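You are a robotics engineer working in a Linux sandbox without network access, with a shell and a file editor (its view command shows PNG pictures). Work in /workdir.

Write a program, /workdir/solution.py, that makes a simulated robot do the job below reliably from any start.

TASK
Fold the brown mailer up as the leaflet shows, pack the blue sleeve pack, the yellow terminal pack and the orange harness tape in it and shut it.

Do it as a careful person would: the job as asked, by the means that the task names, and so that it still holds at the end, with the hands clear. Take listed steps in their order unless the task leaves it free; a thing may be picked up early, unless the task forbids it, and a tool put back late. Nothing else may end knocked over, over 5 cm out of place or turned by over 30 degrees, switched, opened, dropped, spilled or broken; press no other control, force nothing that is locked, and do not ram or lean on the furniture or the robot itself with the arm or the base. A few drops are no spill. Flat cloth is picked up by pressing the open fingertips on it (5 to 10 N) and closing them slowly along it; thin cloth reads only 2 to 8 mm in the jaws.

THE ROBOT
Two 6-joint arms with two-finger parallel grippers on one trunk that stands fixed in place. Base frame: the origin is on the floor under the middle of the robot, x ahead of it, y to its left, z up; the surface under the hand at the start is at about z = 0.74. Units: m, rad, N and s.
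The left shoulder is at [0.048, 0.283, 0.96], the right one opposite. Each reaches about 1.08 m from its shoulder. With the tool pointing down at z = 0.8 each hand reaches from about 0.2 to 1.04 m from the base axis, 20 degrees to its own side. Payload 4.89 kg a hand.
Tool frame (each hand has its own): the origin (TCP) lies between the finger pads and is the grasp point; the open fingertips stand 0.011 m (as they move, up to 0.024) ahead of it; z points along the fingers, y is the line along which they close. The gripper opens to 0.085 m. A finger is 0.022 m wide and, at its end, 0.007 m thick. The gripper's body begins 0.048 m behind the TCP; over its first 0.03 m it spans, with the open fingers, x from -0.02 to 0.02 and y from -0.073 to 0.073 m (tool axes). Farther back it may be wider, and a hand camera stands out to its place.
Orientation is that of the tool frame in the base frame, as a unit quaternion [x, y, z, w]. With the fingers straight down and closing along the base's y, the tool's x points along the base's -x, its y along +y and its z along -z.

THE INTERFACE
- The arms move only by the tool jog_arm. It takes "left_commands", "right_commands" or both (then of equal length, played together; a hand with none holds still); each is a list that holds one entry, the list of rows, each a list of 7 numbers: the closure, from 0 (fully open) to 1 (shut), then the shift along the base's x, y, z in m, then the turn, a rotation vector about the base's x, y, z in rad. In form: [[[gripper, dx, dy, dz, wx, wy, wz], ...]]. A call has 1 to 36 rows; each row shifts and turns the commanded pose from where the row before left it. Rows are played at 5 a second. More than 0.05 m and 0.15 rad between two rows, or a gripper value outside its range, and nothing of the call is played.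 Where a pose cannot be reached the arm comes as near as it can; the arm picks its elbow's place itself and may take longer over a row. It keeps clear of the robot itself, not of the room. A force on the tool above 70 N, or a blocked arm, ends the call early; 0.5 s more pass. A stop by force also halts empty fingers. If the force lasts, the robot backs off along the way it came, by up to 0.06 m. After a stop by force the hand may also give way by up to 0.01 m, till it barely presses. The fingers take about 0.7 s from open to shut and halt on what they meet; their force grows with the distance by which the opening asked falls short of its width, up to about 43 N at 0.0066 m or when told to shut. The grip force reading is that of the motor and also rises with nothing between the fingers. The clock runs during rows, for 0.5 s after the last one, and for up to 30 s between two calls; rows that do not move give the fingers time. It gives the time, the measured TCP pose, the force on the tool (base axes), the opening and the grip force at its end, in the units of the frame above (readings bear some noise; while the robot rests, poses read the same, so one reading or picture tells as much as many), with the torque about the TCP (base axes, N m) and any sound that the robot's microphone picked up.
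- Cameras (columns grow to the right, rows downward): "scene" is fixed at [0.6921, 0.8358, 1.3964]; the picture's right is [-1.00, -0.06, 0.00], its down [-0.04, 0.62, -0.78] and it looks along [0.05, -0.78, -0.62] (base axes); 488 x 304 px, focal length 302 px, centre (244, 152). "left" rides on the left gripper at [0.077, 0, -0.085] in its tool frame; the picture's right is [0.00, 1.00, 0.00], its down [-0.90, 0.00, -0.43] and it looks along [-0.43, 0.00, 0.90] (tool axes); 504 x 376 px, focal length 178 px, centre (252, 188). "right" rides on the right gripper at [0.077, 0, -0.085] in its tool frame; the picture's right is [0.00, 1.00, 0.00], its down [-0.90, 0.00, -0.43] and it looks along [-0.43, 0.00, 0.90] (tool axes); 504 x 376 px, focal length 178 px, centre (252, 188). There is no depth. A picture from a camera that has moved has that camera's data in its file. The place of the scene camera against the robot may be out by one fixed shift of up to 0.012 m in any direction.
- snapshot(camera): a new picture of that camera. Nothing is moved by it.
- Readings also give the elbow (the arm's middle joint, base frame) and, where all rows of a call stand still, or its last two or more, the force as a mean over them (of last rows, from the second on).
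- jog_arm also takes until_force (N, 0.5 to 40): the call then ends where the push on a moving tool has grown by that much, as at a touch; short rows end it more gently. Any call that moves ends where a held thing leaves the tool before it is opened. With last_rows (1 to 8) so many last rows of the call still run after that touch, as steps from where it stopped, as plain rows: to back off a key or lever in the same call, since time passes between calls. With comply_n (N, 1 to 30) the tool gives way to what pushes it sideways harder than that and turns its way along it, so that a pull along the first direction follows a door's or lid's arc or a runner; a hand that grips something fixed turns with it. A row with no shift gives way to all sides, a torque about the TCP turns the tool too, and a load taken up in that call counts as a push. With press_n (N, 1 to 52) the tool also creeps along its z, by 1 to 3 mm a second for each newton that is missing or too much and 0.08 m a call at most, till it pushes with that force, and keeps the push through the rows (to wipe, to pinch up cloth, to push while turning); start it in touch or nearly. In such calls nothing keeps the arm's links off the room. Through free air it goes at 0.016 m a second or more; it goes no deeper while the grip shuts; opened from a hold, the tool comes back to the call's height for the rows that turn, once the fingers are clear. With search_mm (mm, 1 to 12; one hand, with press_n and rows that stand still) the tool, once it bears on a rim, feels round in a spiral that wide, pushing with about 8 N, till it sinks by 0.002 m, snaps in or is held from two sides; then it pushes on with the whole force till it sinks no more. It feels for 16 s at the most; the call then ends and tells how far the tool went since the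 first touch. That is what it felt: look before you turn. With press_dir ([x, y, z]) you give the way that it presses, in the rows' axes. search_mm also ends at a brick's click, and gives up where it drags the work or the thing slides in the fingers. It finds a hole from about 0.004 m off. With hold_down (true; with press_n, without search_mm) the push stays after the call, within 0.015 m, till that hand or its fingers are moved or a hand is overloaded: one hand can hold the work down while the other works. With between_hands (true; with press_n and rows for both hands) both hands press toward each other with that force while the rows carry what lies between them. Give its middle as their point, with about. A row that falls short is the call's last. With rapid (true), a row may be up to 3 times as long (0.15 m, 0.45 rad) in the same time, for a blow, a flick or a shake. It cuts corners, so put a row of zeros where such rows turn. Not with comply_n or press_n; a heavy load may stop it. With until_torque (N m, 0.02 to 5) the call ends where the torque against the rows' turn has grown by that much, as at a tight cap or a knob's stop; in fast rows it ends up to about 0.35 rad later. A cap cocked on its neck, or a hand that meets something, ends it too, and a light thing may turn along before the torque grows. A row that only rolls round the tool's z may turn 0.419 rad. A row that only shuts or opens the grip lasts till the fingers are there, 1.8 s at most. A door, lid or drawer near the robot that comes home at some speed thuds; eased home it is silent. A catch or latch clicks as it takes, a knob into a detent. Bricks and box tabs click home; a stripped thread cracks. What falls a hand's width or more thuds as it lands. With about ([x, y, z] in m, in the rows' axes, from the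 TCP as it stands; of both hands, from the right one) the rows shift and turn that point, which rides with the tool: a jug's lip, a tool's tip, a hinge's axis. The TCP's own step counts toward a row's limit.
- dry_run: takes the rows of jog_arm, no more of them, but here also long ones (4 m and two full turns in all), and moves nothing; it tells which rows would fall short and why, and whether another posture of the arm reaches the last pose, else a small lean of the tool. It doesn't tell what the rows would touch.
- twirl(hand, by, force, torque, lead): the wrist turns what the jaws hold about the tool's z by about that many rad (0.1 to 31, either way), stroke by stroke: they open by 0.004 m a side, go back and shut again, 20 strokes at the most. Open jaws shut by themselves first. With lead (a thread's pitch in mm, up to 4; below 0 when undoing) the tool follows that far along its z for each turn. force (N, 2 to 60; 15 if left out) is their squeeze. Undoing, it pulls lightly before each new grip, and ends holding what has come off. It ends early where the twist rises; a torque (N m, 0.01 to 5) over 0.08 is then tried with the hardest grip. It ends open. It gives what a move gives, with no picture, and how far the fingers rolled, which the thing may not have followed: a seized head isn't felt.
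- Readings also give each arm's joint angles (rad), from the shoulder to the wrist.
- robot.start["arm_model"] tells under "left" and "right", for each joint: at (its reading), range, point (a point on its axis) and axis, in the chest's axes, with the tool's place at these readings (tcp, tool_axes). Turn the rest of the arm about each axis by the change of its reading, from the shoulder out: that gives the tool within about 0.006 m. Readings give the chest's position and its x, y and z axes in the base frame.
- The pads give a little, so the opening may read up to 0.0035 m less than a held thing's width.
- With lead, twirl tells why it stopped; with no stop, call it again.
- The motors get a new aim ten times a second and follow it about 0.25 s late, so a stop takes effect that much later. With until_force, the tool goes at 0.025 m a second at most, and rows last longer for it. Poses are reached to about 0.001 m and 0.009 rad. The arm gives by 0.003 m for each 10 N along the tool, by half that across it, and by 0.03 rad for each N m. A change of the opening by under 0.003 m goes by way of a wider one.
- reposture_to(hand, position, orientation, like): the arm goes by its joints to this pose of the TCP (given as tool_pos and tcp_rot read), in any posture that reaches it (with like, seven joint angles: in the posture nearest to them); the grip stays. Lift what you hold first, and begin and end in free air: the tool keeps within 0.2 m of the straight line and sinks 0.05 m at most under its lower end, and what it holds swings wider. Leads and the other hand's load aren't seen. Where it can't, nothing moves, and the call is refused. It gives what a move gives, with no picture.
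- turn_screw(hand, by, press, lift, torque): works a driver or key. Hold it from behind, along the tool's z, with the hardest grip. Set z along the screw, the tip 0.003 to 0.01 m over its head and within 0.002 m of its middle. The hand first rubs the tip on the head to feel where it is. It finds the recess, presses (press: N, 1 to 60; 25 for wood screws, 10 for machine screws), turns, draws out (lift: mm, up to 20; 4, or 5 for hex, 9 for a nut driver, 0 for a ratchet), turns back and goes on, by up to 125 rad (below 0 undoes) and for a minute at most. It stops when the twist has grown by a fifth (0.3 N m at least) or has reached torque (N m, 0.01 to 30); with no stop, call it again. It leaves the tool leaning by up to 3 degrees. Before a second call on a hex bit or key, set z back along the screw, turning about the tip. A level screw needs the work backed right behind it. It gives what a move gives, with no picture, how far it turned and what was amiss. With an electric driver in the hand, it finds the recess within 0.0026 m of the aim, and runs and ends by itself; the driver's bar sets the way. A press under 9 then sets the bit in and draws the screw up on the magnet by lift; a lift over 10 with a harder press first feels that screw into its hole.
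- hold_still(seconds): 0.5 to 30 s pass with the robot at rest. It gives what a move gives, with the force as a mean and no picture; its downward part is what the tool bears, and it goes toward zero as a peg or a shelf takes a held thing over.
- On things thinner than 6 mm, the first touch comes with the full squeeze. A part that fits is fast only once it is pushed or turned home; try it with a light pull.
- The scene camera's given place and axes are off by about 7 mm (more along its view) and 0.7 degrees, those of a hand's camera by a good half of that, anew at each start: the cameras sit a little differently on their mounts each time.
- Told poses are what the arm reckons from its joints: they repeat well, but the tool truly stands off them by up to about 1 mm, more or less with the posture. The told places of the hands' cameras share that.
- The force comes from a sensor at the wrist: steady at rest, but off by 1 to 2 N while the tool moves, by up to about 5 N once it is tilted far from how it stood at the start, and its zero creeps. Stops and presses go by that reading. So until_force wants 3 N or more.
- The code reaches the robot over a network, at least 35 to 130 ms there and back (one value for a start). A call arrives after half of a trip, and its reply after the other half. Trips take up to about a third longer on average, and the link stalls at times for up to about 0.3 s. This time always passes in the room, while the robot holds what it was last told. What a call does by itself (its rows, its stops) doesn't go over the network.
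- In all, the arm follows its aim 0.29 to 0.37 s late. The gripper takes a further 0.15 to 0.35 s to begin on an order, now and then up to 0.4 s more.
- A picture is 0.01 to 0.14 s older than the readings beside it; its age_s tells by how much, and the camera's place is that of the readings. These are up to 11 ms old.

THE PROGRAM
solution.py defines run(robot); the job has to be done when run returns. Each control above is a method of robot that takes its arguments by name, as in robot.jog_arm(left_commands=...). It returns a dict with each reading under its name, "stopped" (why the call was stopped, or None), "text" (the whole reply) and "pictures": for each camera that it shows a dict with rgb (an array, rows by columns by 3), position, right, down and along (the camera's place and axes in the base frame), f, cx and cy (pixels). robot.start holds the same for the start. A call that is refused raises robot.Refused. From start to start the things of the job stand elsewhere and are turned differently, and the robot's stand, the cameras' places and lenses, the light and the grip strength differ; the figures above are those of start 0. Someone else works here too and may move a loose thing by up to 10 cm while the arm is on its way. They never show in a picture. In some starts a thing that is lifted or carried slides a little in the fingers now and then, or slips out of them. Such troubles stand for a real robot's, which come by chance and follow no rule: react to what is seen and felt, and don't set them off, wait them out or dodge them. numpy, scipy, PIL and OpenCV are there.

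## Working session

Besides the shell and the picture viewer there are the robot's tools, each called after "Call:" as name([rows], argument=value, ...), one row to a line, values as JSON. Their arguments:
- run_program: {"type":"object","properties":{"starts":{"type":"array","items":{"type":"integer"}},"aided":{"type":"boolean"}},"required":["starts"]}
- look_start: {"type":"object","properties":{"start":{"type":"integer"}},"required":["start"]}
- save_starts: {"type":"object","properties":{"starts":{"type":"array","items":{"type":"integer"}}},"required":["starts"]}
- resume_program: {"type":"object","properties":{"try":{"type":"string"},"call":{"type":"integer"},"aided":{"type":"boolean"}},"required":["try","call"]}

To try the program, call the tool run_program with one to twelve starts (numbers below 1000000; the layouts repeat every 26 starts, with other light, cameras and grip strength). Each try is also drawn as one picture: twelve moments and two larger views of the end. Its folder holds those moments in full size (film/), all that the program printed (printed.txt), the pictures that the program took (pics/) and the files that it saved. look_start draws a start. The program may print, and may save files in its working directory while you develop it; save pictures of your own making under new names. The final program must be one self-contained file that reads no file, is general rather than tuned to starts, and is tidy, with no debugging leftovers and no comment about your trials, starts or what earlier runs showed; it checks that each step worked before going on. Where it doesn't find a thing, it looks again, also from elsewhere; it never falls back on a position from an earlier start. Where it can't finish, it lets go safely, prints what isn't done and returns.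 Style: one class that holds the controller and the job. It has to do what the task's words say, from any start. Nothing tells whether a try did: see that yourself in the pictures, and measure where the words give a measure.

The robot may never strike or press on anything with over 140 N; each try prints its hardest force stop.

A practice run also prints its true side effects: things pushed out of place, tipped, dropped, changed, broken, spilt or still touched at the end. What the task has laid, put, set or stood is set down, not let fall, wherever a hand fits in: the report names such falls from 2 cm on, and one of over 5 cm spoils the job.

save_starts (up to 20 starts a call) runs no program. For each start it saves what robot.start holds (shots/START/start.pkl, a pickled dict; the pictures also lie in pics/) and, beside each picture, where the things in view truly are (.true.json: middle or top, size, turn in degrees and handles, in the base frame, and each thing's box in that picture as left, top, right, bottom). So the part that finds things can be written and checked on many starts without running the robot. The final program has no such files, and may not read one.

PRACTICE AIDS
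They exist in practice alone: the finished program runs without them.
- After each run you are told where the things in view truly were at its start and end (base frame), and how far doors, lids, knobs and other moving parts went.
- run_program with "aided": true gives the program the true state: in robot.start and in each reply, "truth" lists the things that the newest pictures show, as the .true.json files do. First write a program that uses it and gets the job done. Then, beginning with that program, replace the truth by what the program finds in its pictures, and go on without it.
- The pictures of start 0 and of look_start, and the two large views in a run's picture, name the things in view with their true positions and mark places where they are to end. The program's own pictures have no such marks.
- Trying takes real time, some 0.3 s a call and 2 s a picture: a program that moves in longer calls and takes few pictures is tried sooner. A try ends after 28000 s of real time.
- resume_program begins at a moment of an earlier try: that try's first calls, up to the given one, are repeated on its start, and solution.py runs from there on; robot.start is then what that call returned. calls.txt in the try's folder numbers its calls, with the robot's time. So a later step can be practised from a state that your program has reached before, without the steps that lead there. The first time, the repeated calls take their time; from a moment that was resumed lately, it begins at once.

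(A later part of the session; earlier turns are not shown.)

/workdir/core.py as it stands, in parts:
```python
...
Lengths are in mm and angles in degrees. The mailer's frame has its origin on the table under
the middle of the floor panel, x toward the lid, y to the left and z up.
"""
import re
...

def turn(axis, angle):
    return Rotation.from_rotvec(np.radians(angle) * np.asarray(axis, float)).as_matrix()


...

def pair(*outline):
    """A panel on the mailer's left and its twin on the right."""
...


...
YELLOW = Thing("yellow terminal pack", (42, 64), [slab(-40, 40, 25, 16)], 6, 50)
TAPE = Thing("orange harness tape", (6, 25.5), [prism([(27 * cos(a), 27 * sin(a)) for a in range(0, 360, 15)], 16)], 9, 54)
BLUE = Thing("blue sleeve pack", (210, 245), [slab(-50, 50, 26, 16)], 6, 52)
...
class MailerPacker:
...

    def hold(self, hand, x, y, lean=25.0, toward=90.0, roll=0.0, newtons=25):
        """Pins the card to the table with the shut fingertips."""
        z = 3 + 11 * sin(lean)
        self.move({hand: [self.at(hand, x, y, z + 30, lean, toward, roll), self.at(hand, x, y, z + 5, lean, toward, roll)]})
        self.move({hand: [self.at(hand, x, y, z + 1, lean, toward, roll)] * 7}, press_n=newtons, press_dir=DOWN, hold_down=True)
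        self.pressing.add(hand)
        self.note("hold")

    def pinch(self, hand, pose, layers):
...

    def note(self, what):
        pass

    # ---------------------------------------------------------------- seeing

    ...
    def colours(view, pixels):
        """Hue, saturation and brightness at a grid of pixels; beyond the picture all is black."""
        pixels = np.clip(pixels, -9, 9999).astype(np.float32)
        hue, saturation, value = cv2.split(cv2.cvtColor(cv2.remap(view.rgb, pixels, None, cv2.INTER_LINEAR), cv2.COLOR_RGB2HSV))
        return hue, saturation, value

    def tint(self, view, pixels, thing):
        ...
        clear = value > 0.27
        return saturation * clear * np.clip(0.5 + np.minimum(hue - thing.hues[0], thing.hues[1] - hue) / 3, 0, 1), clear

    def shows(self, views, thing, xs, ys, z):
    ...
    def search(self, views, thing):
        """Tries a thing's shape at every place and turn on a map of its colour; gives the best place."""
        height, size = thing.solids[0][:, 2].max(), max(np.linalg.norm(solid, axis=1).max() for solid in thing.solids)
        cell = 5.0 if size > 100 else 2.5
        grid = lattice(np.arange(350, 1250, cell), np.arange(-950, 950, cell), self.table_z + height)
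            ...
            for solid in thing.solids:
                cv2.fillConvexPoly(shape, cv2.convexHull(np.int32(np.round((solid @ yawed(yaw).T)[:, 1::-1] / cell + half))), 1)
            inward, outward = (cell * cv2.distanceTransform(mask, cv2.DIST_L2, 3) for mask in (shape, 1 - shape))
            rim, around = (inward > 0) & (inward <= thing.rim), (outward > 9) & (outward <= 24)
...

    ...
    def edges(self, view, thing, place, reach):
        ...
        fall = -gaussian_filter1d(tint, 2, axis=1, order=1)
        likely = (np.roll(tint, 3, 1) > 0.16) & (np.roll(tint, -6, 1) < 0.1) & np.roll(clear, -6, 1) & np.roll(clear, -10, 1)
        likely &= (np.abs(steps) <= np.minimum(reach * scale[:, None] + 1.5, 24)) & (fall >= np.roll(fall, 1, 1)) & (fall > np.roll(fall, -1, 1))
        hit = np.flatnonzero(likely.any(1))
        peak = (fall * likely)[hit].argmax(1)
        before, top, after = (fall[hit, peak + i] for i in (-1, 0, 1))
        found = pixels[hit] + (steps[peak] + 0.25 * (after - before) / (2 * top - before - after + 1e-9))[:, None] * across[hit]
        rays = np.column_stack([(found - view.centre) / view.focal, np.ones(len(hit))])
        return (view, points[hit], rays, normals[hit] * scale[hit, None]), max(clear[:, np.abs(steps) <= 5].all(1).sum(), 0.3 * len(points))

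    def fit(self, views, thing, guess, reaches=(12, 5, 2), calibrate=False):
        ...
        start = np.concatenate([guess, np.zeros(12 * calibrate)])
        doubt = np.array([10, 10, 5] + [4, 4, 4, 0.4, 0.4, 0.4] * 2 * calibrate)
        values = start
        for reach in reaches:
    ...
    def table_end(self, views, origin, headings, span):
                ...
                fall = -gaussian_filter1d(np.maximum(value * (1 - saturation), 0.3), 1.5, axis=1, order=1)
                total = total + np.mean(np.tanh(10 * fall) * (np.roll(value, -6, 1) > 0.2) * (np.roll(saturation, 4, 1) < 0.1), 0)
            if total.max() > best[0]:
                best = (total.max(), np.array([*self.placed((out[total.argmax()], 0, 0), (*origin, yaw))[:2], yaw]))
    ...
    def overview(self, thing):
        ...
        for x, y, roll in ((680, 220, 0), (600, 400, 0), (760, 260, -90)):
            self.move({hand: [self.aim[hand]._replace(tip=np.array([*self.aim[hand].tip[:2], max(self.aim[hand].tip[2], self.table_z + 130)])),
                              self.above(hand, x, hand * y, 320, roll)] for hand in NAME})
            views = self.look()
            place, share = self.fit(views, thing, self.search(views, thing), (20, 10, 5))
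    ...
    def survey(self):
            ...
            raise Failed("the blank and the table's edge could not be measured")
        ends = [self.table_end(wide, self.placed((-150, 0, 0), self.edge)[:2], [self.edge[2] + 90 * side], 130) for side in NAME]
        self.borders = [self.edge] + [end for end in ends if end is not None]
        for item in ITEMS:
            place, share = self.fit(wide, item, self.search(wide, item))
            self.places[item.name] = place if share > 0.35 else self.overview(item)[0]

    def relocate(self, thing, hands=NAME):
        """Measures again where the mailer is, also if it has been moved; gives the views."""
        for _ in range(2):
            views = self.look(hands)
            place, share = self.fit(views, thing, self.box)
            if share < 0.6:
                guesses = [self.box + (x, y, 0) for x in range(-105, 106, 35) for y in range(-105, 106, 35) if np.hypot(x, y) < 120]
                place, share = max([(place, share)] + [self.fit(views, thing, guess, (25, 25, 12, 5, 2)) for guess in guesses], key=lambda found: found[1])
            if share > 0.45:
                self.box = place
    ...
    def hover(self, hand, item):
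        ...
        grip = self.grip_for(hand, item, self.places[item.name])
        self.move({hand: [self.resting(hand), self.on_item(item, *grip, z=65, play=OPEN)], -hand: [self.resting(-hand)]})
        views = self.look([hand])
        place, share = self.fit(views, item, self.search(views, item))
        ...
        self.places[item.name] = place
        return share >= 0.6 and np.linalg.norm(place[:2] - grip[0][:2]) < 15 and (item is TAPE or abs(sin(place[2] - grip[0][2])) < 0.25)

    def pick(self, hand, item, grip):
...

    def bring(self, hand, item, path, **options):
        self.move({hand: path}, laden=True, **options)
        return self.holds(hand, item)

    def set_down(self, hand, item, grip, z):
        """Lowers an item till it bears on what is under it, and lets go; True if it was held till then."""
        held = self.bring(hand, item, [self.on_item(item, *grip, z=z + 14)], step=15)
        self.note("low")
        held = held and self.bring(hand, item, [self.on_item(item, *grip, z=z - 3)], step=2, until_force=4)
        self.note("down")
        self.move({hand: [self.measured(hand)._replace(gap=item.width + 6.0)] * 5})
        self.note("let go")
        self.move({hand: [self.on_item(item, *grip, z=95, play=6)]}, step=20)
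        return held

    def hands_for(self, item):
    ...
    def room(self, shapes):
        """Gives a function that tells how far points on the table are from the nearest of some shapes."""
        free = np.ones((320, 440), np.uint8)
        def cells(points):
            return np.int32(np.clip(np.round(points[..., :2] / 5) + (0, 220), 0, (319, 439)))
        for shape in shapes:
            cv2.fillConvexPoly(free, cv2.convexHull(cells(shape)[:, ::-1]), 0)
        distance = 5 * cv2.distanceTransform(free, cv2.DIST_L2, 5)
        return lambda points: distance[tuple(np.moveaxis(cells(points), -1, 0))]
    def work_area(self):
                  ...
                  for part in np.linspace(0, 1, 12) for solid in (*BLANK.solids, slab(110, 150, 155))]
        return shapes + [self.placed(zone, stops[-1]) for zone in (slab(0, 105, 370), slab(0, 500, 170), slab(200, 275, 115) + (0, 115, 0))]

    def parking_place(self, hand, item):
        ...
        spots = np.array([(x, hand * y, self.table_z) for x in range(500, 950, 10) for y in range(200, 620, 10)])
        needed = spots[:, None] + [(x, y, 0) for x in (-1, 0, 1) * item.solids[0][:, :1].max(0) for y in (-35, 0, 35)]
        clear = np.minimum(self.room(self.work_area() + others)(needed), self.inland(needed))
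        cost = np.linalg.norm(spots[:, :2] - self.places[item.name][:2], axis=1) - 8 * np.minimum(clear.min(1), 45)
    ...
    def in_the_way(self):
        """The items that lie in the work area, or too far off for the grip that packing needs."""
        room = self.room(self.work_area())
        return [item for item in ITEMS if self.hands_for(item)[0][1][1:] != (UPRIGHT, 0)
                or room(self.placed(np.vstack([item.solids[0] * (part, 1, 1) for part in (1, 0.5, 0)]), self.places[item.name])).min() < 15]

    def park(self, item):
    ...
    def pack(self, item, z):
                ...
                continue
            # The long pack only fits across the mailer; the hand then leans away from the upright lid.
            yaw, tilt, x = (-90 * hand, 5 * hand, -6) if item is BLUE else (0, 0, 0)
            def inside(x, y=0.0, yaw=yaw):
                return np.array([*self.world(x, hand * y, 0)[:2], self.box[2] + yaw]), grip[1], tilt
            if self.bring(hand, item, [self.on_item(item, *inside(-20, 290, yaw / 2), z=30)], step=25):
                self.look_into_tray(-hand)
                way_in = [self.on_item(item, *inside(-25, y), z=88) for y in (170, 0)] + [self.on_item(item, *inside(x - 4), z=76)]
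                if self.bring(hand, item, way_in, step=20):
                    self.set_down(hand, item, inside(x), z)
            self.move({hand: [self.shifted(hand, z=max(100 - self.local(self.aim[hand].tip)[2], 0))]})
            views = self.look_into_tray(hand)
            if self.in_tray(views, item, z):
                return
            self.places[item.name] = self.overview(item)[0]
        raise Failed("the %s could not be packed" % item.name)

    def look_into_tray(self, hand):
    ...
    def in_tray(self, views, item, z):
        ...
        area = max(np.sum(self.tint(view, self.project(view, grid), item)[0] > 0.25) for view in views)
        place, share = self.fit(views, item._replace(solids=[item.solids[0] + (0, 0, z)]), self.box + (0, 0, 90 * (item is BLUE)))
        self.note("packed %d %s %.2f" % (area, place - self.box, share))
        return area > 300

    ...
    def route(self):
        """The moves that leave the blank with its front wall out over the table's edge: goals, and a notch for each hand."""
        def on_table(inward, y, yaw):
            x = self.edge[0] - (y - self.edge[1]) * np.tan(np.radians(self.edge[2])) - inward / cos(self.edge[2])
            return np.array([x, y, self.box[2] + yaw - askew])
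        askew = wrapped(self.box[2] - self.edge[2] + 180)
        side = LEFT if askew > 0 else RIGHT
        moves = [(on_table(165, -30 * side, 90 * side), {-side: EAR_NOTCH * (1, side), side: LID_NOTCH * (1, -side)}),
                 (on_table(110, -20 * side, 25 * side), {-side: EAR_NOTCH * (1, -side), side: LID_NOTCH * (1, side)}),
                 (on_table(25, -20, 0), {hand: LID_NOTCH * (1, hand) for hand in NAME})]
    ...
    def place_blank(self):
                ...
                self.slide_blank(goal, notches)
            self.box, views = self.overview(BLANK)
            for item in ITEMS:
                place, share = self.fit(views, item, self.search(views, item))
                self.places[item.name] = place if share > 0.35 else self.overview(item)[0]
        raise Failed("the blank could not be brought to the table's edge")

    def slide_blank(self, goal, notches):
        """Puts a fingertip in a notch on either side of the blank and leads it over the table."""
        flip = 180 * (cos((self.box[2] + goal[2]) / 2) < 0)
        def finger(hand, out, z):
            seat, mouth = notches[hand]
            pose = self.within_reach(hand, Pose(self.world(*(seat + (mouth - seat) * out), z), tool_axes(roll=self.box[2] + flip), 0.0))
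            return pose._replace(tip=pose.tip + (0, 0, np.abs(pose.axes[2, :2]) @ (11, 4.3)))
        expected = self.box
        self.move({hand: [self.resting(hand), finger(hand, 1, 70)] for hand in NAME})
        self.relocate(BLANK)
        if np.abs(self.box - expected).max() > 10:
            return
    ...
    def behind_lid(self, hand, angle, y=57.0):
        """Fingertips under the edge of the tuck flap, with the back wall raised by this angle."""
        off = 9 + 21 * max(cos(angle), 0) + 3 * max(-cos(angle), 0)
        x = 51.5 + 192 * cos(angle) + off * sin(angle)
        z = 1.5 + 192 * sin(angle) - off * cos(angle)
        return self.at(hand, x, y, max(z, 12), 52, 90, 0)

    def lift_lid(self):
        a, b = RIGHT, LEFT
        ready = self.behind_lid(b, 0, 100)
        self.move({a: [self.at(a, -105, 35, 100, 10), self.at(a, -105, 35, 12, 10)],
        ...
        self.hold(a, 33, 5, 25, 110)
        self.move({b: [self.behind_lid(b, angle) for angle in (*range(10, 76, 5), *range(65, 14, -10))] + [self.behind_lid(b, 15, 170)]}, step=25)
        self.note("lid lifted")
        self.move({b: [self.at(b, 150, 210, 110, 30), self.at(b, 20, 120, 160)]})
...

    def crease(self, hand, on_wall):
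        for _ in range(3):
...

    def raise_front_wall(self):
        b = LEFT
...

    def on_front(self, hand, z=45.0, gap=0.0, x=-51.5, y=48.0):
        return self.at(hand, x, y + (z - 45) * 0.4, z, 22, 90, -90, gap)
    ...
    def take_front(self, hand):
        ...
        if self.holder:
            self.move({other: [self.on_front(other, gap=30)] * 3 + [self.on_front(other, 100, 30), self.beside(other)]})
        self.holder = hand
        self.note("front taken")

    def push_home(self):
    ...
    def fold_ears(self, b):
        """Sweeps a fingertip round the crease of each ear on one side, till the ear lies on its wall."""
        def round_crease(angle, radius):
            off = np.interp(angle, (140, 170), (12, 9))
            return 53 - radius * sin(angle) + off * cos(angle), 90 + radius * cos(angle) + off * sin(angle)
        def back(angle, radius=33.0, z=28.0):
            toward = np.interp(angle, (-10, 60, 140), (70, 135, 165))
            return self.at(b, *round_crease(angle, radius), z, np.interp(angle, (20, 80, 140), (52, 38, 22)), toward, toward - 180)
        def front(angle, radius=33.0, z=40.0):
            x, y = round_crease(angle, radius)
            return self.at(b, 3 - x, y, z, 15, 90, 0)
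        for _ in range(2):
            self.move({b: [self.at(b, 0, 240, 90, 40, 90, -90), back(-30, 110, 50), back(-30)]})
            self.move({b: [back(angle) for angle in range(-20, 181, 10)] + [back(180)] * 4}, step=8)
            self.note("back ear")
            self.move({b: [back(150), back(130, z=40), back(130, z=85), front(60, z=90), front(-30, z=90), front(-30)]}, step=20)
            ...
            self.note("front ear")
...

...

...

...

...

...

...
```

```bash
cd /workdir && for d in runs/03[46]_*; do grep -E "\] flap (pressed|done):" $d/log.txt | grep -oE "R\([^)]*\)|tf=[0-9]+" | sed -E 's/R\(.* F/F/' | tr '\n' ' '; echo; done; awk '{ if (length($0)>120) n++ } END {print n}' core.py; which black yapf autopep8 ruff flake8 pyflakes; python3 -c "import black" ; python3 -c "import pyflakes"; python3 - <<'E'
import glob,json
zs=set()
for f in glob.glob('shots/*/pics/*scene*.true.json'):
    t=json.load(open(f)); t=t['things'] if isinstance(t,dict) else t
    for a in t:
        if a['name']=='brown mailer': zs.add(round(a['centre'][2],3))
print(len(glob.glob('shots/*')),zs)
E
```

```text
F-1,1,8) tf=109 F-2,1,0) tf=55 
F0,-0,8) tf=108 F-0,1,0) tf=56 
F1,-0,9) tf=107 F0,1,2) tf=55 
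F-1,-1,6) tf=106 F0,-1,-1) tf=54 
F0,-0,6) tf=111 F1,0,0) tf=56 
F-2,-0,8) tf=110 F-0,0,1) tf=56 
F0,-0,7) tf=109 F-1,-1,-1) tf=56 
F-1,0,7) tf=108 F-0,2,-2) tf=55 
F-2,0,7) tf=106 F-1,-0,0) tf=54 
F-1,0,6) tf=106 F-1,-2,0) tf=54 
F-1,0,5) tf=107 F1,1,-1) tf=55 
F-1,-1,7) tf=107 F1,-0,0) tf=55 
F0,0,8) tf=111 F1,1,1) tf=57 
F-1,1,7) tf=107 F0,1,1) tf=54 
F0,-2,7) tf=107 F1,1,-0) tf=55 
F-2,-1,5) tf=108 F-0,-2,-1) tf=55 
F0,2,6) tf=107 F1,1,-1) tf=55 
F0,1,10) tf=109 F1,1,2) tf=56 
F-2,-0,6) tf=107 F-1,0,0) tf=55 

F-1,-0,8) tf=108 F0,0,0) tf=56 
F-1,-2,6) tf=109 F0,-1,-0) tf=56 
F-2,0,8) tf=107 F-0,1,0) tf=55 
F-2,2,8) tf=107 F-1,1,-1) tf=55 
49
26 {0.741}which: no black in (/usr/local/sbin:/usr/local/bin:/usr/sbin:/usr/bin:/sbin:/bin)
which: no yapf in (/usr/local/sbin:/usr/local/bin:/usr/sbin:/usr/bin:/sbin:/bin)
which: no autopep8 in (/usr/local/sbin:/usr/local/bin:/usr/sbin:/usr/bin:/sbin:/bin)
which: no ruff in (/usr/local/sbin:/usr/local/bin:/usr/sbin:/usr/bin:/sbin:/bin)
which: no flake8 in (/usr/local/sbin:/usr/local/bin:/usr/sbin:/usr/bin:/sbin:/bin)
which: no pyflakes in (/usr/local/sbin:/usr/local/bin:/usr/sbin:/usr/bin:/sbin:/bin)
Traceback (most recent call last):
  File "<string>", line 1, in <module>
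    import black
ModuleNotFoundError: No module named 'black'
Traceback (most recent call last):
  File "<string>", line 1, in <module>
    import pyflakes
ModuleNotFoundError: No module named 'pyflakes'
```

```bash
cd /workdir && cp core.py core_v4.py && cat > /tmp/e.py <<'E'
exec(open('tools/ed.py').read())
rep('''TAPE = Thing("orange harness tape", (6, 25.5), [prism([(27 * cos(a), 27 * sin(a)) for a in range(0, 360, 15)], 16)], 9, 54)''',
    '''TAPE = Thing("orange harness tape", (6, 25.5), [disc(27, 16)], 9, 54)''')
rep('''def pair(*outline):''','''def disc(radius, height):
    return prism([(radius * cos(a), radius * sin(a)) for a in range(0, 360, 15)], height)


def pair(*outline):''')
rep('''        z = 3 + 11 * sin(lean)
        self.move({hand: [self.at(hand, x, y, z + 30, lean, toward, roll), self.at(hand, x, y, z + 5, lean, toward, roll)]})
        self.move({hand: [self.at(hand, x, y, z + 1, lean, toward, roll)] * 7}, press_n=newtons, press_dir=DOWN, hold_down=True)
        self.pressing.add(hand)
        self.note("hold")
''','''        high, near, low = (self.at(hand, x, y, z + 11 * sin(lean), lean, toward, roll) for z in (33, 8, 4))
        self.move({hand: [high, near]})
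        self.bear_down(hand, [low] * 7, newtons)
        self.note("hold")

    def bear_down(self, hand, path, newtons):
        self.move({hand: path}, press_n=newtons, press_dir=DOWN, hold_down=True)
        self.pressing.add(hand)
''')
rep('''        self.move({hand: [self.on_side(hand)] * 6}, press_n=12, press_dir=DOWN, hold_down=True)
        self.pressing.add(hand)
''','''        self.bear_down(hand, [self.on_side(hand)] * 6, 12)
''')
rep('''        on_top = lambda z: self.at(hand, x, 91, z, 45, 90, 0)
        self.move({hand: [self.at(hand, x, 170, 110, 45, 90, 0), on_top(95), on_top(84)]})
        self.move({hand: [on_top(81)] * 8}, press_n=25, press_dir=DOWN, hold_down=True)
        self.pressing.add(hand)
''','''        self.move({hand: [self.at(hand, 0, y, z, 45) for y, z in ((170, 110), (91, 95), (91, 84))]})
        self.bear_down(hand, [self.at(hand, 0, 91, 81, 45)] * 8, 25)
''')
rep('def hold_side(self, hand, x=0.0):','def hold_side(self, hand):')
rep('''        pixels = np.clip(pixels, -9, 9999).astype(np.float32)
        hue, saturation, value = cv2.split(cv2.cvtColor(cv2.remap(view.rgb, pixels, None, cv2.INTER_LINEAR), cv2.COLOR_RGB2HSV))
        return hue, saturation, value
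''','''        rgb = cv2.remap(view.rgb, np.clip(pixels, -9, 9999).astype(np.float32), None, cv2.INTER_LINEAR)
        return cv2.split(cv2.cvtColor(rgb, cv2.COLOR_RGB2HSV))
''')
rep('''        return saturation * clear * np.clip(0.5 + np.minimum(hue - thing.hues[0], thing.hues[1] - hue) / 3, 0, 1), clear
''','''        match = np.clip(0.5 + np.minimum(hue - thing.hues[0], thing.hues[1] - hue) / 3, 0, 1)
        return saturation * clear * match, clear
''')
rep('''        height, size = thing.solids[0][:, 2].max(), max(np.linalg.norm(solid, axis=1).max() for solid in thing.solids)
''','''        height = thing.solids[0][:, 2].max()
        size = max(np.linalg.norm(solid, axis=1).max() for solid in thing.solids)
''')
rep('''                cv2.fillConvexPoly(shape, cv2.convexHull(np.int32(np.round((solid @ yawed(yaw).T)[:, 1::-1] / cell + half))), 1)
''','''                corners = np.int32(np.round((solid @ yawed(yaw).T)[:, 1::-1] / cell + half))
                cv2.fillConvexPoly(shape, cv2.convexHull(corners), 1)
''')
rep('''        likely = (np.roll(tint, 3, 1) > 0.16) & (np.roll(tint, -6, 1) < 0.1) & np.roll(clear, -6, 1) & np.roll(clear, -10, 1)
        likely &= (np.abs(steps) <= np.minimum(reach * scale[:, None] + 1.5, 24)) & (fall >= np.roll(fall, 1, 1)) & (fall > np.roll(fall, -1, 1))
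''','''        likely = np.abs(steps) <= np.minimum(reach * scale[:, None] + 1.5, 24)
        likely &= (fall >= np.roll(fall, 1, 1)) & (fall > np.roll(fall, -1, 1))
        likely &= (np.roll(tint, 3, 1) > 0.16) & (np.roll(tint, -6, 1) < 0.1)
        likely &= np.roll(clear, -6, 1) & np.roll(clear, -10, 1)
''')
rep('''        found = pixels[hit] + (steps[peak] + 0.25 * (after - before) / (2 * top - before - after + 1e-9))[:, None] * across[hit]
''','''        offset = steps[peak] + 0.25 * (after - before) / (2 * top - before - after + 1e-9)
        found = pixels[hit] + offset[:, None] * across[hit]
''')
rep('''        return (view, points[hit], rays, normals[hit] * scale[hit, None]), max(clear[:, np.abs(steps) <= 5].all(1).sum(), 0.3 * len(points))
''','''        in_sight = max(clear[:, np.abs(steps) <= 5].all(1).sum(), 0.3 * len(points))
        return (view, points[hit], rays, normals[hit] * scale[hit, None]), in_sight
''')
rep('''        doubt = np.array([10, 10, 5] + [4, 4, 4, 0.4, 0.4, 0.4] * 2 * calibrate)
''','''        doubt = np.array([10, 10, 5] + [4, 4, 4, 0.4, 0.4, 0.4] * 2 * calibrate)
''')
rep('''                total = total + np.mean(np.tanh(10 * fall) * (np.roll(value, -6, 1) > 0.2) * (np.roll(saturation, 4, 1) < 0.1), 0)
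''','''                likely = (np.roll(value, -6, 1) > 0.2) & (np.roll(saturation, 4, 1) < 0.1)
                total = total + np.mean(np.tanh(10 * fall) * likely, 0)
''')
rep('''            self.move({hand: [self.aim[hand]._replace(tip=np.array([*self.aim[hand].tip[:2], max(self.aim[hand].tip[2], self.table_z + 130)])),
                              self.above(hand, x, hand * y, 320, roll)] for hand in NAME})
''','''            self.move({hand: [self.raised(hand, 130), self.above(hand, x, hand * y, 320, roll)] for hand in NAME})
''')
rep('''    def hold(self, hand, x, y''','''    def raised(self, hand, height):
        return self.shifted(hand, z=max(self.table_z + height - self.aim[hand].tip[2], 0))

    def hold(self, hand, x, y''')
rep('''self.shifted(hand, z=max(100 - self.local(self.aim[hand].tip)[2], 0))''','''self.raised(hand, 100)''')
rep('''        ends = [self.table_end(wide, self.placed((-150, 0, 0), self.edge)[:2], [self.edge[2] + 90 * side], 130) for side in NAME]
        self.borders = [self.edge] + [end for end in ends if end is not None]
        for item in ITEMS:
            place, share = self.fit(wide, item, self.search(wide, item))
''','''        middle = self.placed((-150, 0, 0), self.edge)[:2]
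        ends = [self.table_end(wide, middle, [self.edge[2] + 90 * side], 130) for side in NAME]
        self.borders = [self.edge] + [end for end in ends if end is not None]
        self.find_items(wide)

    def find_items(self, views):
        for item in ITEMS:
            place, share = self.fit(views, item, self.search(views, item))
''')
rep('''            self.box, views = self.overview(BLANK)
            for item in ITEMS:
                place, share = self.fit(views, item, self.search(views, item))
                self.places[item.name] = place if share > 0.35 else self.overview(item)[0]
''','''            self.box, views = self.overview(BLANK)
            self.find_items(views)
''')
rep('''                guesses = [self.box + (x, y, 0) for x in range(-105, 106, 35) for y in range(-105, 106, 35) if np.hypot(x, y) < 120]
                place, share = max([(place, share)] + [self.fit(views, thing, guess, (25, 25, 12, 5, 2)) for guess in guesses], key=lambda found: found[1])
''','''                steps = range(-105, 106, 35)
                guesses = [self.box + (x, y, 0) for x in steps for y in steps if np.hypot(x, y) < 120]
                fits = [self.fit(views, thing, guess, (25, 25, 12, 5, 2)) for guess in guesses]
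                place, share = max([(place, share)] + fits, key=lambda found: found[1])
''')
rep('''        self.move({hand: [self.resting(hand), self.on_item(item, *grip, z=65, play=OPEN)], -hand: [self.resting(-hand)]})
''','''        over = self.on_item(item, *grip, z=65, play=OPEN)
        self.move({hand: [self.resting(hand), over], -hand: [self.resting(-hand)]})
''')
rep('''        return share >= 0.6 and np.linalg.norm(place[:2] - grip[0][:2]) < 15 and (item is TAPE or abs(sin(place[2] - grip[0][2])) < 0.25)
''','''        off = place - grip[0]
        return share >= 0.6 and np.linalg.norm(off[:2]) < 15 and (item is TAPE or abs(sin(off[2])) < 0.25)
''')
rep('''        free = np.ones((320, 440), np.uint8)
        def cells(points):
            return np.int32(np.clip(np.round(points[..., :2] / 5) + (0, 220), 0, (319, 439)))
''','''        def cells(points):
            return np.int32(np.clip(np.round(points[..., :2] / 5) + (0, 220), 0, (319, 439)))

        free = np.ones((320, 440), np.uint8)
''')
rep('''        return shapes + [self.placed(zone, stops[-1]) for zone in (slab(0, 105, 370), slab(0, 500, 170), slab(200, 275, 115) + (0, 115, 0))]
''','''        zones = slab(0, 105, 370), slab(0, 500, 170), slab(200, 275, 115) + (0, 115, 0)
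        return shapes + [self.placed(zone, stops[-1]) for zone in zones]
''')
rep('''        needed = spots[:, None] + [(x, y, 0) for x in (-1, 0, 1) * item.solids[0][:, :1].max(0) for y in (-35, 0, 35)]
''','''        half = item.solids[0][:, 0].max()
        needed = spots[:, None] + [(x, y, 0) for x in (-half, 0, half) for y in (-35, 0, 35)]
''')
rep('''        room = self.room(self.work_area())
        return [item for item in ITEMS if self.hands_for(item)[0][1][1:] != (UPRIGHT, 0)
                or room(self.placed(np.vstack([item.solids[0] * (part, 1, 1) for part in (1, 0.5, 0)]), self.places[item.name])).min() < 15]
''','''        room, items = self.room(self.work_area()), []
        for item in ITEMS:
            _, (_, pitch, tilt) = self.hands_for(item)[0]
            outline = np.vstack([item.solids[0] * (part, 1, 1) for part in (1, 0.5, 0)])
            if (pitch, tilt) != (UPRIGHT, 0) or room(self.placed(outline, self.places[item.name])).min() < 15:
                items.append(item)
        return items
''')
rep('''            # The long pack only fits across the mailer; the hand then leans away from the upright lid.
            yaw, tilt, x = (-90 * hand, 5 * hand, -6) if item is BLUE else (0, 0, 0)
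            def inside(x, y=0.0, yaw=yaw):
                return np.array([*self.world(x, hand * y, 0)[:2], self.box[2] + yaw]), grip[1], tilt
            if self.bring(hand, item, [self.on_item(item, *inside(-20, 290, yaw / 2), z=30)], step=25):
                self.look_into_tray(-hand)
                way_in = [self.on_item(item, *inside(-25, y), z=88) for y in (170, 0)] + [self.on_item(item, *inside(x - 4), z=76)]
                if self.bring(hand, item, way_in, step=20):
                    self.set_down(hand, item, inside(x), z)
            self.move({hand: [self.raised(hand, 100)]})
            views = self.look_into_tray(hand)
            if self.in_tray(views, item, z):
                return
            self.places[item.name] = self.overview(item)[0]
        raise Failed("the %s could not be packed" % item.name)
''','''            self.carry_in(hand, item, grip[1], z)
            self.move({hand: [self.raised(hand, 100)]})
            if self.in_tray(self.look_into_tray(hand), item, z):
                return
            self.places[item.name] = self.overview(item)[0]
        raise Failed("the %s could not be packed" % item.name)

    def carry_in(self, hand, item, pitch, z):
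        """The long pack only fits across the mailer; the hand then leans away from the upright lid."""
        def grip(x, y, yaw):
            return np.array([*self.world(x, hand * y, 0)[:2], self.box[2] + yaw]), pitch, tilt

        yaw, tilt, x = (-90 * hand, 5 * hand, -6) if item is BLUE else (0, 0, 0)
        if self.bring(hand, item, [self.on_item(item, *grip(-20, 290, yaw / 2), z=30)], step=25):
            self.look_into_tray(-hand)
            stops = (-25, 170, 88), (-25, 0, 88), (x - 4, 0, 76)
            way_in = [self.on_item(item, *grip(*stop[:2], yaw), z=stop[2]) for stop in stops]
            if self.bring(hand, item, way_in, step=20):
                self.set_down(hand, item, grip(x, 0, yaw), z)
''')
rep('''        place, share = self.fit(views, item._replace(solids=[item.solids[0] + (0, 0, z)]), self.box + (0, 0, 90 * (item is BLUE)))
        self.note("packed %d %s %.2f" % (area, place - self.box, share))
''','''        self.note("packed %d" % area)
''')
rep('''        """Lowers an item till it bears on what is under it, and lets go; True if it was held till then."""
        held = self.bring(hand, item, [self.on_item(item, *grip, z=z + 14)], step=15)
        self.note("low")
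        held = held and self.bring(hand, item, [self.on_item(item, *grip, z=z - 3)], step=2, until_force=4)
''','''        """Lowers an item till it bears on what is under it, and lets go."""
        if self.bring(hand, item, [self.on_item(item, *grip, z=z + 14)], step=15):
            self.note("low")
            self.bring(hand, item, [self.on_item(item, *grip, z=z - 3)], step=2, until_force=4)
''')
rep('''step=20)
        return held
''','''step=20)
''')
rep('''    def bring(self, hand, item, path, **options):
''','''    def bring(self, hand, item, path, **options):
        """Carries an item along a path; True if it is still in the jaws."""
''')
rep('''        """The moves that leave the blank with its front wall out over the table's edge: goals, and a notch for each hand."""''',
    '''        """The moves that leave the blank's front wall out over the table's edge: goals, and a notch for each hand."""''')
rep('''self.box[2] + yaw - askew])
''','''self.box[2] + yaw - askew])

''')
rep('''        moves = [(on_table(165, -30 * side, 90 * side), {-side: EAR_NOTCH * (1, side), side: LID_NOTCH * (1, -side)}),
''','''        moves = [(on_table(165, -30 * side, 90 * side), {-side: EAR_NOTCH * (1, side), side: LID_NOTCH * (1, -side)}),
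''')
rep('''        flip = 180 * (cos((self.box[2] + goal[2]) / 2) < 0)
        def finger(hand, out, z):
            seat, mouth = notches[hand]
            pose = self.within_reach(hand, Pose(self.world(*(seat + (mouth - seat) * out), z), tool_axes(roll=self.box[2] + flip), 0.0))
            return pose._replace(tip=pose.tip + (0, 0, np.abs(pose.axes[2, :2]) @ (11, 4.3)))
''','''        def finger(hand, out, z):
            seat, mouth = notches[hand]
            tip = self.world(*(seat + (mouth - seat) * out), z)
            pose = self.within_reach(hand, Pose(tip, tool_axes(roll=self.box[2] + flip), 0.0))
            return pose._replace(tip=tip + (0, 0, np.abs(pose.axes[2, :2]) @ (11, 4.3)))

        flip = 180 * (cos((self.box[2] + goal[2]) / 2) < 0)
''')
rep('''        self.move({b: [self.behind_lid(b, angle) for angle in (*range(10, 76, 5), *range(65, 14, -10))] + [self.behind_lid(b, 15, 170)]}, step=25)
''','''        up_and_down = [self.behind_lid(b, angle) for angle in (*range(10, 76, 5), *range(65, 14, -10))]
        self.move({b: up_and_down + [self.behind_lid(b, 15, 170)]}, step=25)
''')
rep('''    def lift_lid(self):
''','''    def lift_lid(self):
        """Rocks the blank over the table's edge to get a finger under its far end, and starts the back crease."""
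''')
between('    def crease(self, hand, on_wall):','    def raise_front_wall','''    def press_over(self, hand, way_in, way_out, panel, step=10):
        """Presses a panel past where it is to stay, since card springs back; it must be felt pushing back."""
        self.move({hand: way_in}, step=8)
        self.note(panel + " pressed")
        pressed = self.force(hand)
        self.move({hand: way_out}, step=step)
        if np.linalg.norm(pressed - self.force(hand)) < 3:
            raise Failed("the %s was not felt under the fingers" % panel)

    def crease(self, hand, on_wall, panel):
        way_in = [on_wall(angle) for angle in (100, 115, 130, 140, 146, 150)] + [on_wall(153)] * 13
        way_out = [on_wall(angle) for angle in range(145, 69, -15)]
        for _ in range(3):
            self.press_over(hand, way_in, way_out, panel)

''')
save()
E
python3 /tmp/e.py; cat tools/ed.py; grep -n "def raise_front_wall" -B6 core.py
```

```text
import atexit
s=open('/workdir/core.py').read()
def rep(a,b,n=1):
    global s
    assert a in s, a
    s=s.replace(a,b,n)
def between(a,b,new):
    global s
    i=s.index(a); k=s.index(b,i) if b else len(s); s=s[:i]+new+s[k:]
def save(): open('/workdir/core.py','w').write(s)
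777-    def crease(self, hand, on_wall, panel):
778-        way_in = [on_wall(angle) for angle in (100, 115, 130, 140, 146, 150)] + [on_wall(153)] * 13
779-        way_out = [on_wall(angle) for angle in range(145, 69, -15)]
780-        for _ in range(3):
781-            self.press_over(hand, way_in, way_out, panel)
782-
783:    def raise_front_wall(self):
```

```bash
cd /workdir && cat > /tmp/e.py <<'E'
exec(open('tools/ed.py').read())
between('    def raise_front_wall(self):','    def on_front(self','''    def raise_front_wall(self):
        def on_wall(angle):
            x, z = swung(angle, 54, np.interp(angle, (90, 135, 160), (10, 3, 6)))
            return self.at_front(b, -51.5 - x, 1.5 + z)

        b = LEFT
        self.move({b: [self.at(b, -60, 150, 110, 30, 130, -20)] + [self.at_front(b, -145, z) for z in (80, -30)]})
        scoop = [self.at_front(b, x, z) for x, z in ((-115, -30), (-115, -5), (-108, 15), (-90, 33))]
        self.move({b: scoop + [on_wall(80)]}, step=7)
        self.crease(b, on_wall, "front wall")
        self.move({b: [self.at_front(b, -110, 80)]})
        self.note("front done")

    def raise_back_wall(self):
        def on_wall(angle):
            x, z = swung(max(angle, 85), 56, 4)
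            return self.at(b, 51.5 + x, 0, 1.5 + z, np.interp(angle, (85, 130), (45, 30)), 45, -110)

        a, b = RIGHT, LEFT
        self.unhold(a)
        self.move({a: [self.at(a, 10, 60, 60, 25, 90, -30), self.at(a, 15, 153, 50, 35, 90, -90)],
                   b: [self.at(b, -80, 100, 140, 30, 130, -20), self.at(b, 50, 70, 190)]})
        self.hold(a, 15, 153, 35, 90, -90, 30)
        self.relocate(FRONT_RAISED, [b])
        self.move({b: [self.at(b, 150, 240, 130, 45), self.behind_lid(b, 15, 190)]})
        self.move({b: [self.behind_lid(b, angle) for angle in range(15, 131, 5)] + [on_wall(130)]}, step=18)
        self.crease(b, on_wall, "back wall")
        self.move({b: [self.at(b, 90, 40, 70, 45, 50, -110), self.at(b, 120, 220, 110, 40, 80, -90)]}, step=20)
        self.note("back done")

''')
rep('''def turn(axis, angle):''','''def swung(angle, reach, behind):
    """A point so far out along a panel that is folded by an angle, and so far behind it, from the crease."""
    return reach * cos(angle) + behind * sin(angle), reach * sin(angle) - behind * cos(angle)


def turn(axis, angle):''')
rep('''        off = 9 + 21 * max(cos(angle), 0) + 3 * max(-cos(angle), 0)
        x = 51.5 + 192 * cos(angle) + off * sin(angle)
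        z = 1.5 + 192 * sin(angle) - off * cos(angle)
        return self.at(hand, x, y, max(z, 12), 52, 90, 0)
''','''        x, z = swung(angle, 192, 9 + 21 * max(cos(angle), 0) + 3 * max(-cos(angle), 0))
        return self.at(hand, 51.5 + x, y, max(1.5 + z, 12), 52)
''')
rep('''            self.move({other: [self.on_front(other, gap=30)] * 3 + [self.on_front(other, 100, 30), self.beside(other)]})
        self.holder = hand
        self.note("front taken")
''','''            self.leave_front()
        self.holder = hand
        self.note("front taken")

    def leave_front(self):
        hand, self.holder = self.holder, None
        self.move({hand: [self.on_front(hand, gap=30)] * 3 + [self.on_front(hand, 100, 30), self.beside(hand)]})
''')
rep('''        self.move({LEFT: [self.on_front(LEFT, gap=30)] * 3 + [self.on_front(LEFT, 100, 30), self.beside(LEFT)]})
        self.holder = None
''','''        self.leave_front()
''')
between('        def round_crease(angle, radius):','            views = self.look_at_side(b)','''        def round_crease(angle, radius):
            y, x = swung(angle, radius, np.interp(angle, (140, 170), (12, 9)))
            return 53 - x, 90 + y

        def back(angle, radius=33.0, z=28.0):
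            lean = np.interp(angle, (20, 80, 140), (52, 38, 22))
            toward = np.interp(angle, (-10, 60, 140), (70, 135, 165))
            return self.at(b, *round_crease(angle, radius), z, lean, toward, toward - 180)

        def front(angle, z=40.0):
            x, y = round_crease(angle, 33)
            return self.at(b, 3 - x, y, z, 15)

        across = [back(150), back(130, z=40), back(130, z=85), front(60, 90), front(-30, 90), front(-30)]
        away = [front(150), front(130, 50), front(130, 85), self.at(b, -30, 160, 100, 30, 90, -30)]
        for _ in range(2):
            self.move({b: [self.at(b, 0, 240, 90, 40, 90, -90), back(-30, 110, 50), back(-30)]})
            self.move({b: [back(angle) for angle in range(-20, 181, 10)] + [back(180)] * 4}, step=8)
            self.note("back ear")
            self.move({b: across}, step=20)
            self.move({b: [front(angle) for angle in range(-20, 171, 10)] + [front(170)] * 4}, step=8)
            self.note("front ear")
            self.move({b: away}, step=20)
''')
rep('''        back = lambda x, y: self.at(b, x, y, 50, 45, 45, -110)
        self.move({b: [self.at(b, 0, 290, 90, 45, 90, -50), self.at(b, 110, 270, 90, 45, 70, -90), back(110, 180), back(105, 60), back(85, 30)]})
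''','''        def back(x, y):
            return self.at(b, x, y, 50, 45, 45, -110)

        round_strip = [self.at(b, 0, 290, 90, 45, 90, -50), self.at(b, 110, 270, 90, 45, 70, -90)]
        self.move({b: round_strip + [back(110, 180), back(105, 60), back(85, 30)]})
''')
between('''        a = -b
        down, hinge''','    def seat_tab','''        def under(angle):
            return self.straddle(b, 102 + 120 * cos(angle), 120 * sin(angle), x=-30)

        a = -b
        down = self.aim[a]
        tipped = self.pitched(down, 17, 51.5, 0)
        for _ in range(2):
            self.move({b: [self.straddle(b, 280, 70, x=-30), self.straddle(b, 262, 12, x=-30)], a: [down, tipped]})
            self.note("tipped")
            self.move({b: [self.straddle(b, 230, 12, x=-30), under(10), under(15)], a: [tipped, tipped, down]}, step=12)
            self.note("under")
            self.move({b: [under(angle) for angle in range(20, 101, 10)]}, step=15)
            self.note("side up")
            self.move({b: [under(angle) for angle in range(90, 19, -10)] + [self.straddle(b, 270, 40)]}, step=25)
            if self.shows(self.look([b]), BLANK, (-42, -30), (205 * b, 230 * b), 0) < 0.5:
                return
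        raise Failed("the %s side strip has not come up" % NAME[b])

    def fold_strip_over(self, b):
        """Stands a side strip up with the inner finger and bends its end over the ears."""
        def rise(angle):
            """The jaws open late, since an open fingertip curls if the strip's end catches on its back."""
            y, z = swung(angle, 120, 9)
            lean, gap = np.interp(angle, (60, 90), (50, 35)), np.interp(angle, (60, 85), (0, 54))
            return self.straddle(b, 93 + y, z, lean, gap)

        def over(angle):
            y, z = swung(angle, 50, np.interp(angle, (90, 180), (9, 3)))
            return self.straddle(b, 93 + y, 73 + z, 35 - (angle - 90) / 9, 54)

        for _ in range(3):
            self.move({b: [self.straddle(b, 280, 50), self.straddle(b, 260, 14)]})
            self.settle()
            self.move({b: [rise(angle) for angle in range(15, 91, 5)]}, step=14)
            self.note("risen")
            if not self.move({b: [over(angle) for angle in range(100, 181, 10)]}, step=10, until_force=20):
                self.note("over")
                return
            self.move({b: [self.straddle(b, 170, 190, 35, 54), self.straddle(b, 280, 130)]}, step=15)
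        raise Failed("the %s side strip does not fold over" % NAME[b])

    def roll_side(self, b):
        """Rolls a side strip down into the mailer, with the outer finger's tip against the outer wall."""
        def backed(y, z, lean, gap):
            return self.at(b, -14, y - gap / 2 * cos(lean), z + gap / 2 * sin(lean), lean, gap=gap)

        self.raise_side(b)
        self.square_back_wall(b)
        self.fold_strip_over(b)
        self.clicks = 0
        down = (96, 50, 12, 50), (96, 44, 0, 44), (96, 36, 0, 36), (96, 26, 2, 32), (95.5, 20, 1, 28)
        closing = (95, 20, 2, 24), (95, 21, 3, 20), (95, 22, 3, 16), (95, 23, 2, 13)
        self.move({b: [backed(*stop) for stop in down]}, step=4)
        self.note("down")
        self.move({b: [backed(*stop) for stop in closing]}, step=2)
        self.seat_tab(b)

''')
rep('''            y, z = swung(angle, 50, np.interp(angle, (90, 180), (9, 3)))
            return self.straddle(b, 93 + y, 73 + z, 35 - (angle - 90) / 9, 54)
''','''            y, z = 50 * cos(angle) + 9 * sin(angle), 50 * sin(angle) - 3 * cos(angle)
            return self.straddle(b, 93 + y, 73 + z, 35 - (angle - 90) / 9, 54)
''')
rep('''    def raised(self, hand, height):''','''    def pitched(self, pose, angle, x, z):
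        """A pose turned about the line that runs across the mailer through x, z."""
        hinge, turning = self.world(x, 0, z), turn(yawed(self.box[2])[:, 1], angle)
        return Pose(hinge + turning @ (pose.tip - hinge), turning @ pose.axes, pose.gap)

    def raised(self, hand, height):''')
rep('''            return self.at(b, -14, y, z, gap=gap)
''','''            return self.at(b, -14, y, z, gap=gap)

''')
rep('''        self.raise_side(LEFT)
        self.square_back_wall(LEFT)
''','')
rep('''        self.raise_side(RIGHT)
        self.square_back_wall(RIGHT)
''','')
between('''        hinge = self.world(50, 0, 172)''','''        for _ in range(2):
            self.move({b: [self.at(b, 40, 230''','''        def jaws(angle, reach=33.0, gap=0.0):
            upright = self.at(b, 50, 25 + (reach - 33) * 0.45, 172 + reach, 25, 90, -90, gap)
            return self.pitched(upright, -angle, 50, 172)

        def on_flap(angle, reach=46.0):
            z, x = swung(angle, reach, np.interp(angle, (30, 90, 120), (10, 2, 4)))
            pose, lean = self.at(b, 50 - x, 25, 172 + z, 10), np.interp(angle, (20, 90, 150), (15, -5, -42))
            return self.within_reach(b, self.pitched(pose, lean, 50 - x, 172 + z))

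        stops = (0, 200, 260, 40), (58, 48, 257, 75), (58, 25, 207, 75)
        self.move({b: [self.at(b, x, y, z, 25, 90, -90, gap) for x, y, z, gap in stops]})
        self.pinch(b, jaws(0), 1)
        self.note("flap pinched")
        self.move({b: [jaws(angle) for angle in range(5, 76, 5)]})
        self.note("flap bent")
        self.move({b: [jaws(55), jaws(40)] + [jaws(30, gap=30)] * 2 + [jaws(30, 90, 30), on_flap(5, 85), on_flap(5)]})
        way_in = [on_flap(angle, np.interp(angle, (30, 90, 130), (50, 40, 46))) for angle in range(20, 121, 10)]
        way_out = [on_flap(angle) for angle in range(100, 19, -20)] + [on_flap(20, 75)]
        self.press_over(b, way_in + [on_flap(120)] * 2, way_out, "flap", step=20)
        self.move({b: [self.at(b, 20, 200, 240, 25, 90, -60)]})
        self.note("flap done")

    def fold_wing(self, b):
        def sweep(angle, radius=42.0):
            y, x = swung(angle, radius, np.interp(angle, (90, 170, 180), (13, 7, 3)))
            toward = np.interp(angle, (0, 90, 150), (70, 120, 160))
            return self.at(b, 51.5 - x, 82 + y, 115, np.interp(angle, (0, 120), (45, 60)), toward, toward - 180)

''')
rep('''        self.move({hand: [self.at(hand, -70, 150, 110, 45, 170, -10, 30), self.on_side(hand, 50, 30), self.on_side(hand, 0, 30)]})
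''','''        ready = self.at(hand, -70, 150, 110, 45, 170, -10, 30)
        self.move({hand: [ready, self.on_side(hand, 50, 30), self.on_side(hand, 0, 30)]})
''')
rep('''        self.move({hand: [self.shifted(hand, z=3)] + [self.shifted(hand, z=3)._replace(gap=22.0)] * 3 + [self.on_side(hand, 60, 22)]})
''','''        eased = self.shifted(hand, z=3)
        self.move({hand: [eased] + [eased._replace(gap=22.0)] * 3 + [self.on_side(hand, 60, 22)]})
''')
rep('''10, 90, -90, gap)
        def cage''','''10, 90, -90, gap)

        def cage''')
rep('''ridge[1] - depth, gap)
''','''ridge[1] - depth, gap)

''')
rep('''        self.move({b: [astride(90, 202, 58), astride(84, 185, 58), astride(82, 163, 58), astride(53, 162, 46)] + [cage(0)] * 6}, step=6)
''','''        stops = (90, 202, 58), (84, 185, 58), (82, 163, 58), (53, 162, 46)
        self.move({b: [astride(*stop) for stop in stops] + [cage(0)] * 6}, step=6)
''')
rep('''        steps = [("find the blank''','''        packing = [("pack the " + item.name, partial(self.pack, item, 3 + 16 * n)) for n, item in enumerate(ITEMS)]
        steps = [("find the blank''')
rep('''*(("pack the " + item.name, partial(self.pack, item, 3 + 16 * level)) for level, item in enumerate(ITEMS)),''','*packing,')
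rep('''the middle of the floor panel, x toward the lid, y to the left and z up.
''','''the middle of the floor panel, x toward the lid, y to the left and z up. Where two hands work
together, a is the one that holds the mailer and b the one that folds.
''')
save()
E
python3 /tmp/e.py; cat > final.sh <<'E'
#!/bin/bash
cd /workdir; python3 - <<'P'
import re
s=open('core.py').read()
s=s.replace('''    def note(self, what):
        pass

''','')
s=''.join(l for l in s.splitlines(True) if not re.match(r'\s*self\.(note\(|last_fit)',l))
open('solution.py','w').write(s); compile(s,'solution.py','exec')
P
E
chmod +x final.sh; ./final.sh; awk '{ if (length($0)>120) print FILENAME": "FNR": "$0 }' solution.py; wc -l solution.py; cat tools/loc.py; cat t3.py
```

```text
solution.py: 809:         self.move({hand: [self.beside(hand), self.on_front(hand, 100, 60, -58), self.on_front(hand, 45, 60, -58), self.on_front(hand, gap=10)]})
solution.py: 1087:                     self.move({hand: [self.shifted(hand, z=self.table_z + 3 - self.aim[hand].tip[2])]}, step=4, until_force=4)
1115 solution.py
import sys,time; sys.path.insert(0,'/workdir/tools')
from mock import Mock
exec(open('/workdir/core.py').read()+open('/workdir/tools/dev.py').read()); LOCAL=True
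exec(open('/workdir/tools/loc.py').read())
r=Mock(box=(0.66,0,0),edge=.565,items=[((0,0,11),(40,25,8)),((0,0,27),(20,20,8)),((-5,0,43),(26,50,8))]); r.lock.add('walls')
r.preset(fw=(90,147),bw=(90,147),**{s+k:(90,100) for s in 'lr' for k in ('ow','wt','iw')},**{s+k:(90,170) for s in 'lr' for k in ('fe','be')}); j=Aided(r); j.relocate(); t=time.time()
r.views=[(250,20)]
try:
    j.move({h:[j.beside(h)._replace(tip=j.beside(h).tip+(0,0,130)),j.beside(h)] for h in NAME}); j.take_side(LEFT); j.fold_flap(RIGHT); j.fold_wing(RIGHT); j.take_side(RIGHT); j.leave_side(LEFT); j.fold_wing(LEFT); j.leave_side(RIGHT); j.hold_side(RIGHT); j.shut_lid(LEFT); j.square_front_wall(LEFT)
except Failed as e: print(e); j.note('failed')
r.frames=r.frames[-20:]
r.save('v/a.png'); print(time.time()-t,r.t)
```

```bash
cd /workdir && cat > /tmp/e.py <<'E'
exec(open('tools/ed.py').read())
rep('''        self.move({hand: [self.beside(hand), self.on_front(hand, 100, 60, -58), self.on_front(hand, 45, 60, -58), self.on_front(hand, gap=10)]})
''','''        astride = [self.on_front(hand, z, 60, -58) for z in (100, 45)]
        self.move({hand: [self.beside(hand), *astride, self.on_front(hand, gap=10)]})
''')
rep('''                    self.move({hand: [self.shifted(hand, z=self.table_z + 3 - self.aim[hand].tip[2])]}, step=4, until_force=4)
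''','''                    height = self.aim[hand].tip[2] - self.table_z
                    self.move({hand: [self.shifted(hand, z=3 - height)]}, step=4, until_force=4)
''')
save()
E
python3 /tmp/e.py; cat > cmp.py <<'E'
import sys,pickle,numpy as np
def trace(f):
    g={}; exec(open(f).read(),g); out=[]
    class R: start=pickle.load(open('shots/0/start.pkl','rb')); Refused=KeyError
    class J(g['MailerPacker']):
        k=0
        def move(s,paths,step=35.0,laden=False,**o):
            for h,p in paths.items():
                for q in p: out.append((sys._getframe(1).f_code.co_name,h,q,step,o))
                s.aim[h]=p[-1]
            s.clicks=1
            return o.get('until_force')==4.5
        def settle(s): pass
        def look(s,*a): return None
        def relocate(s,*a): return None
        def shows(s,v,t,xs,*a): return 1 if xs[0]==205 else 0
        def force(s,h): s.k+=1; return np.array([0,0,10.*(s.k%2)])
        def pinch(s,h,p,l): s.move({h:[p]*4})
        def measured(s,h): return s.aim[h]._replace(tip=s.aim[h].tip-(0,0,5)) if hasattr(s,'aim') else super().measured(h)
        def holds(s,*a): return True
        def hover(s,*a): return True
        def in_tray(s,*a): return True
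    j=J(R()); j.box=np.array([600.,-20,1.]); j.edge=np.array([570,0,180.3]); j.borders=[j.edge]
    j.places={i.name:np.array(p,float) for i,p in zip(g['ITEMS'],[(800,-350,20),(700,-400,0),(800,380,50)])}
    j.slide_blank(np.array([600.,-20,0]),j.route()[0][1]); print([i.name for i in j.in_the_way()], j.parking_place(-1,g['TAPE']))
    j.lift_lid(); j.raise_front_wall(); j.raise_back_wall(); j.fold_sides()
    for n,i in enumerate(g['ITEMS']): j.pack(i,3+16*n)
    j.shut(); return out
A,B=trace(sys.argv[1]),trace(sys.argv[2]); print(len(A),len(B))
for a,b in zip(A,B):
    if a[1]!=b[1] or np.abs(a[2].tip-b[2].tip).max()>1e-6 or np.abs(a[2].axes-b[2].axes).max()>1e-6 or a[2].gap!=b[2].gap or a[3:]!=b[3:]: print(a[0],b[0],a[2].tip,b[2].tip,a[3:],b[3:])
E
./final.sh; python3 cmp.py core_v4.py solution.py
```

```text
['orange harness tape'] [ 700. -470.    0.]
['orange harness tape'] [ 700. -470.    0.]
1015 1015
fold_flap fold_flap [ 681.04691861 -199.89253917  980.        ] [ 681.04691861 -199.89253917  980.        ] (20, {}) (35.0, {})
```

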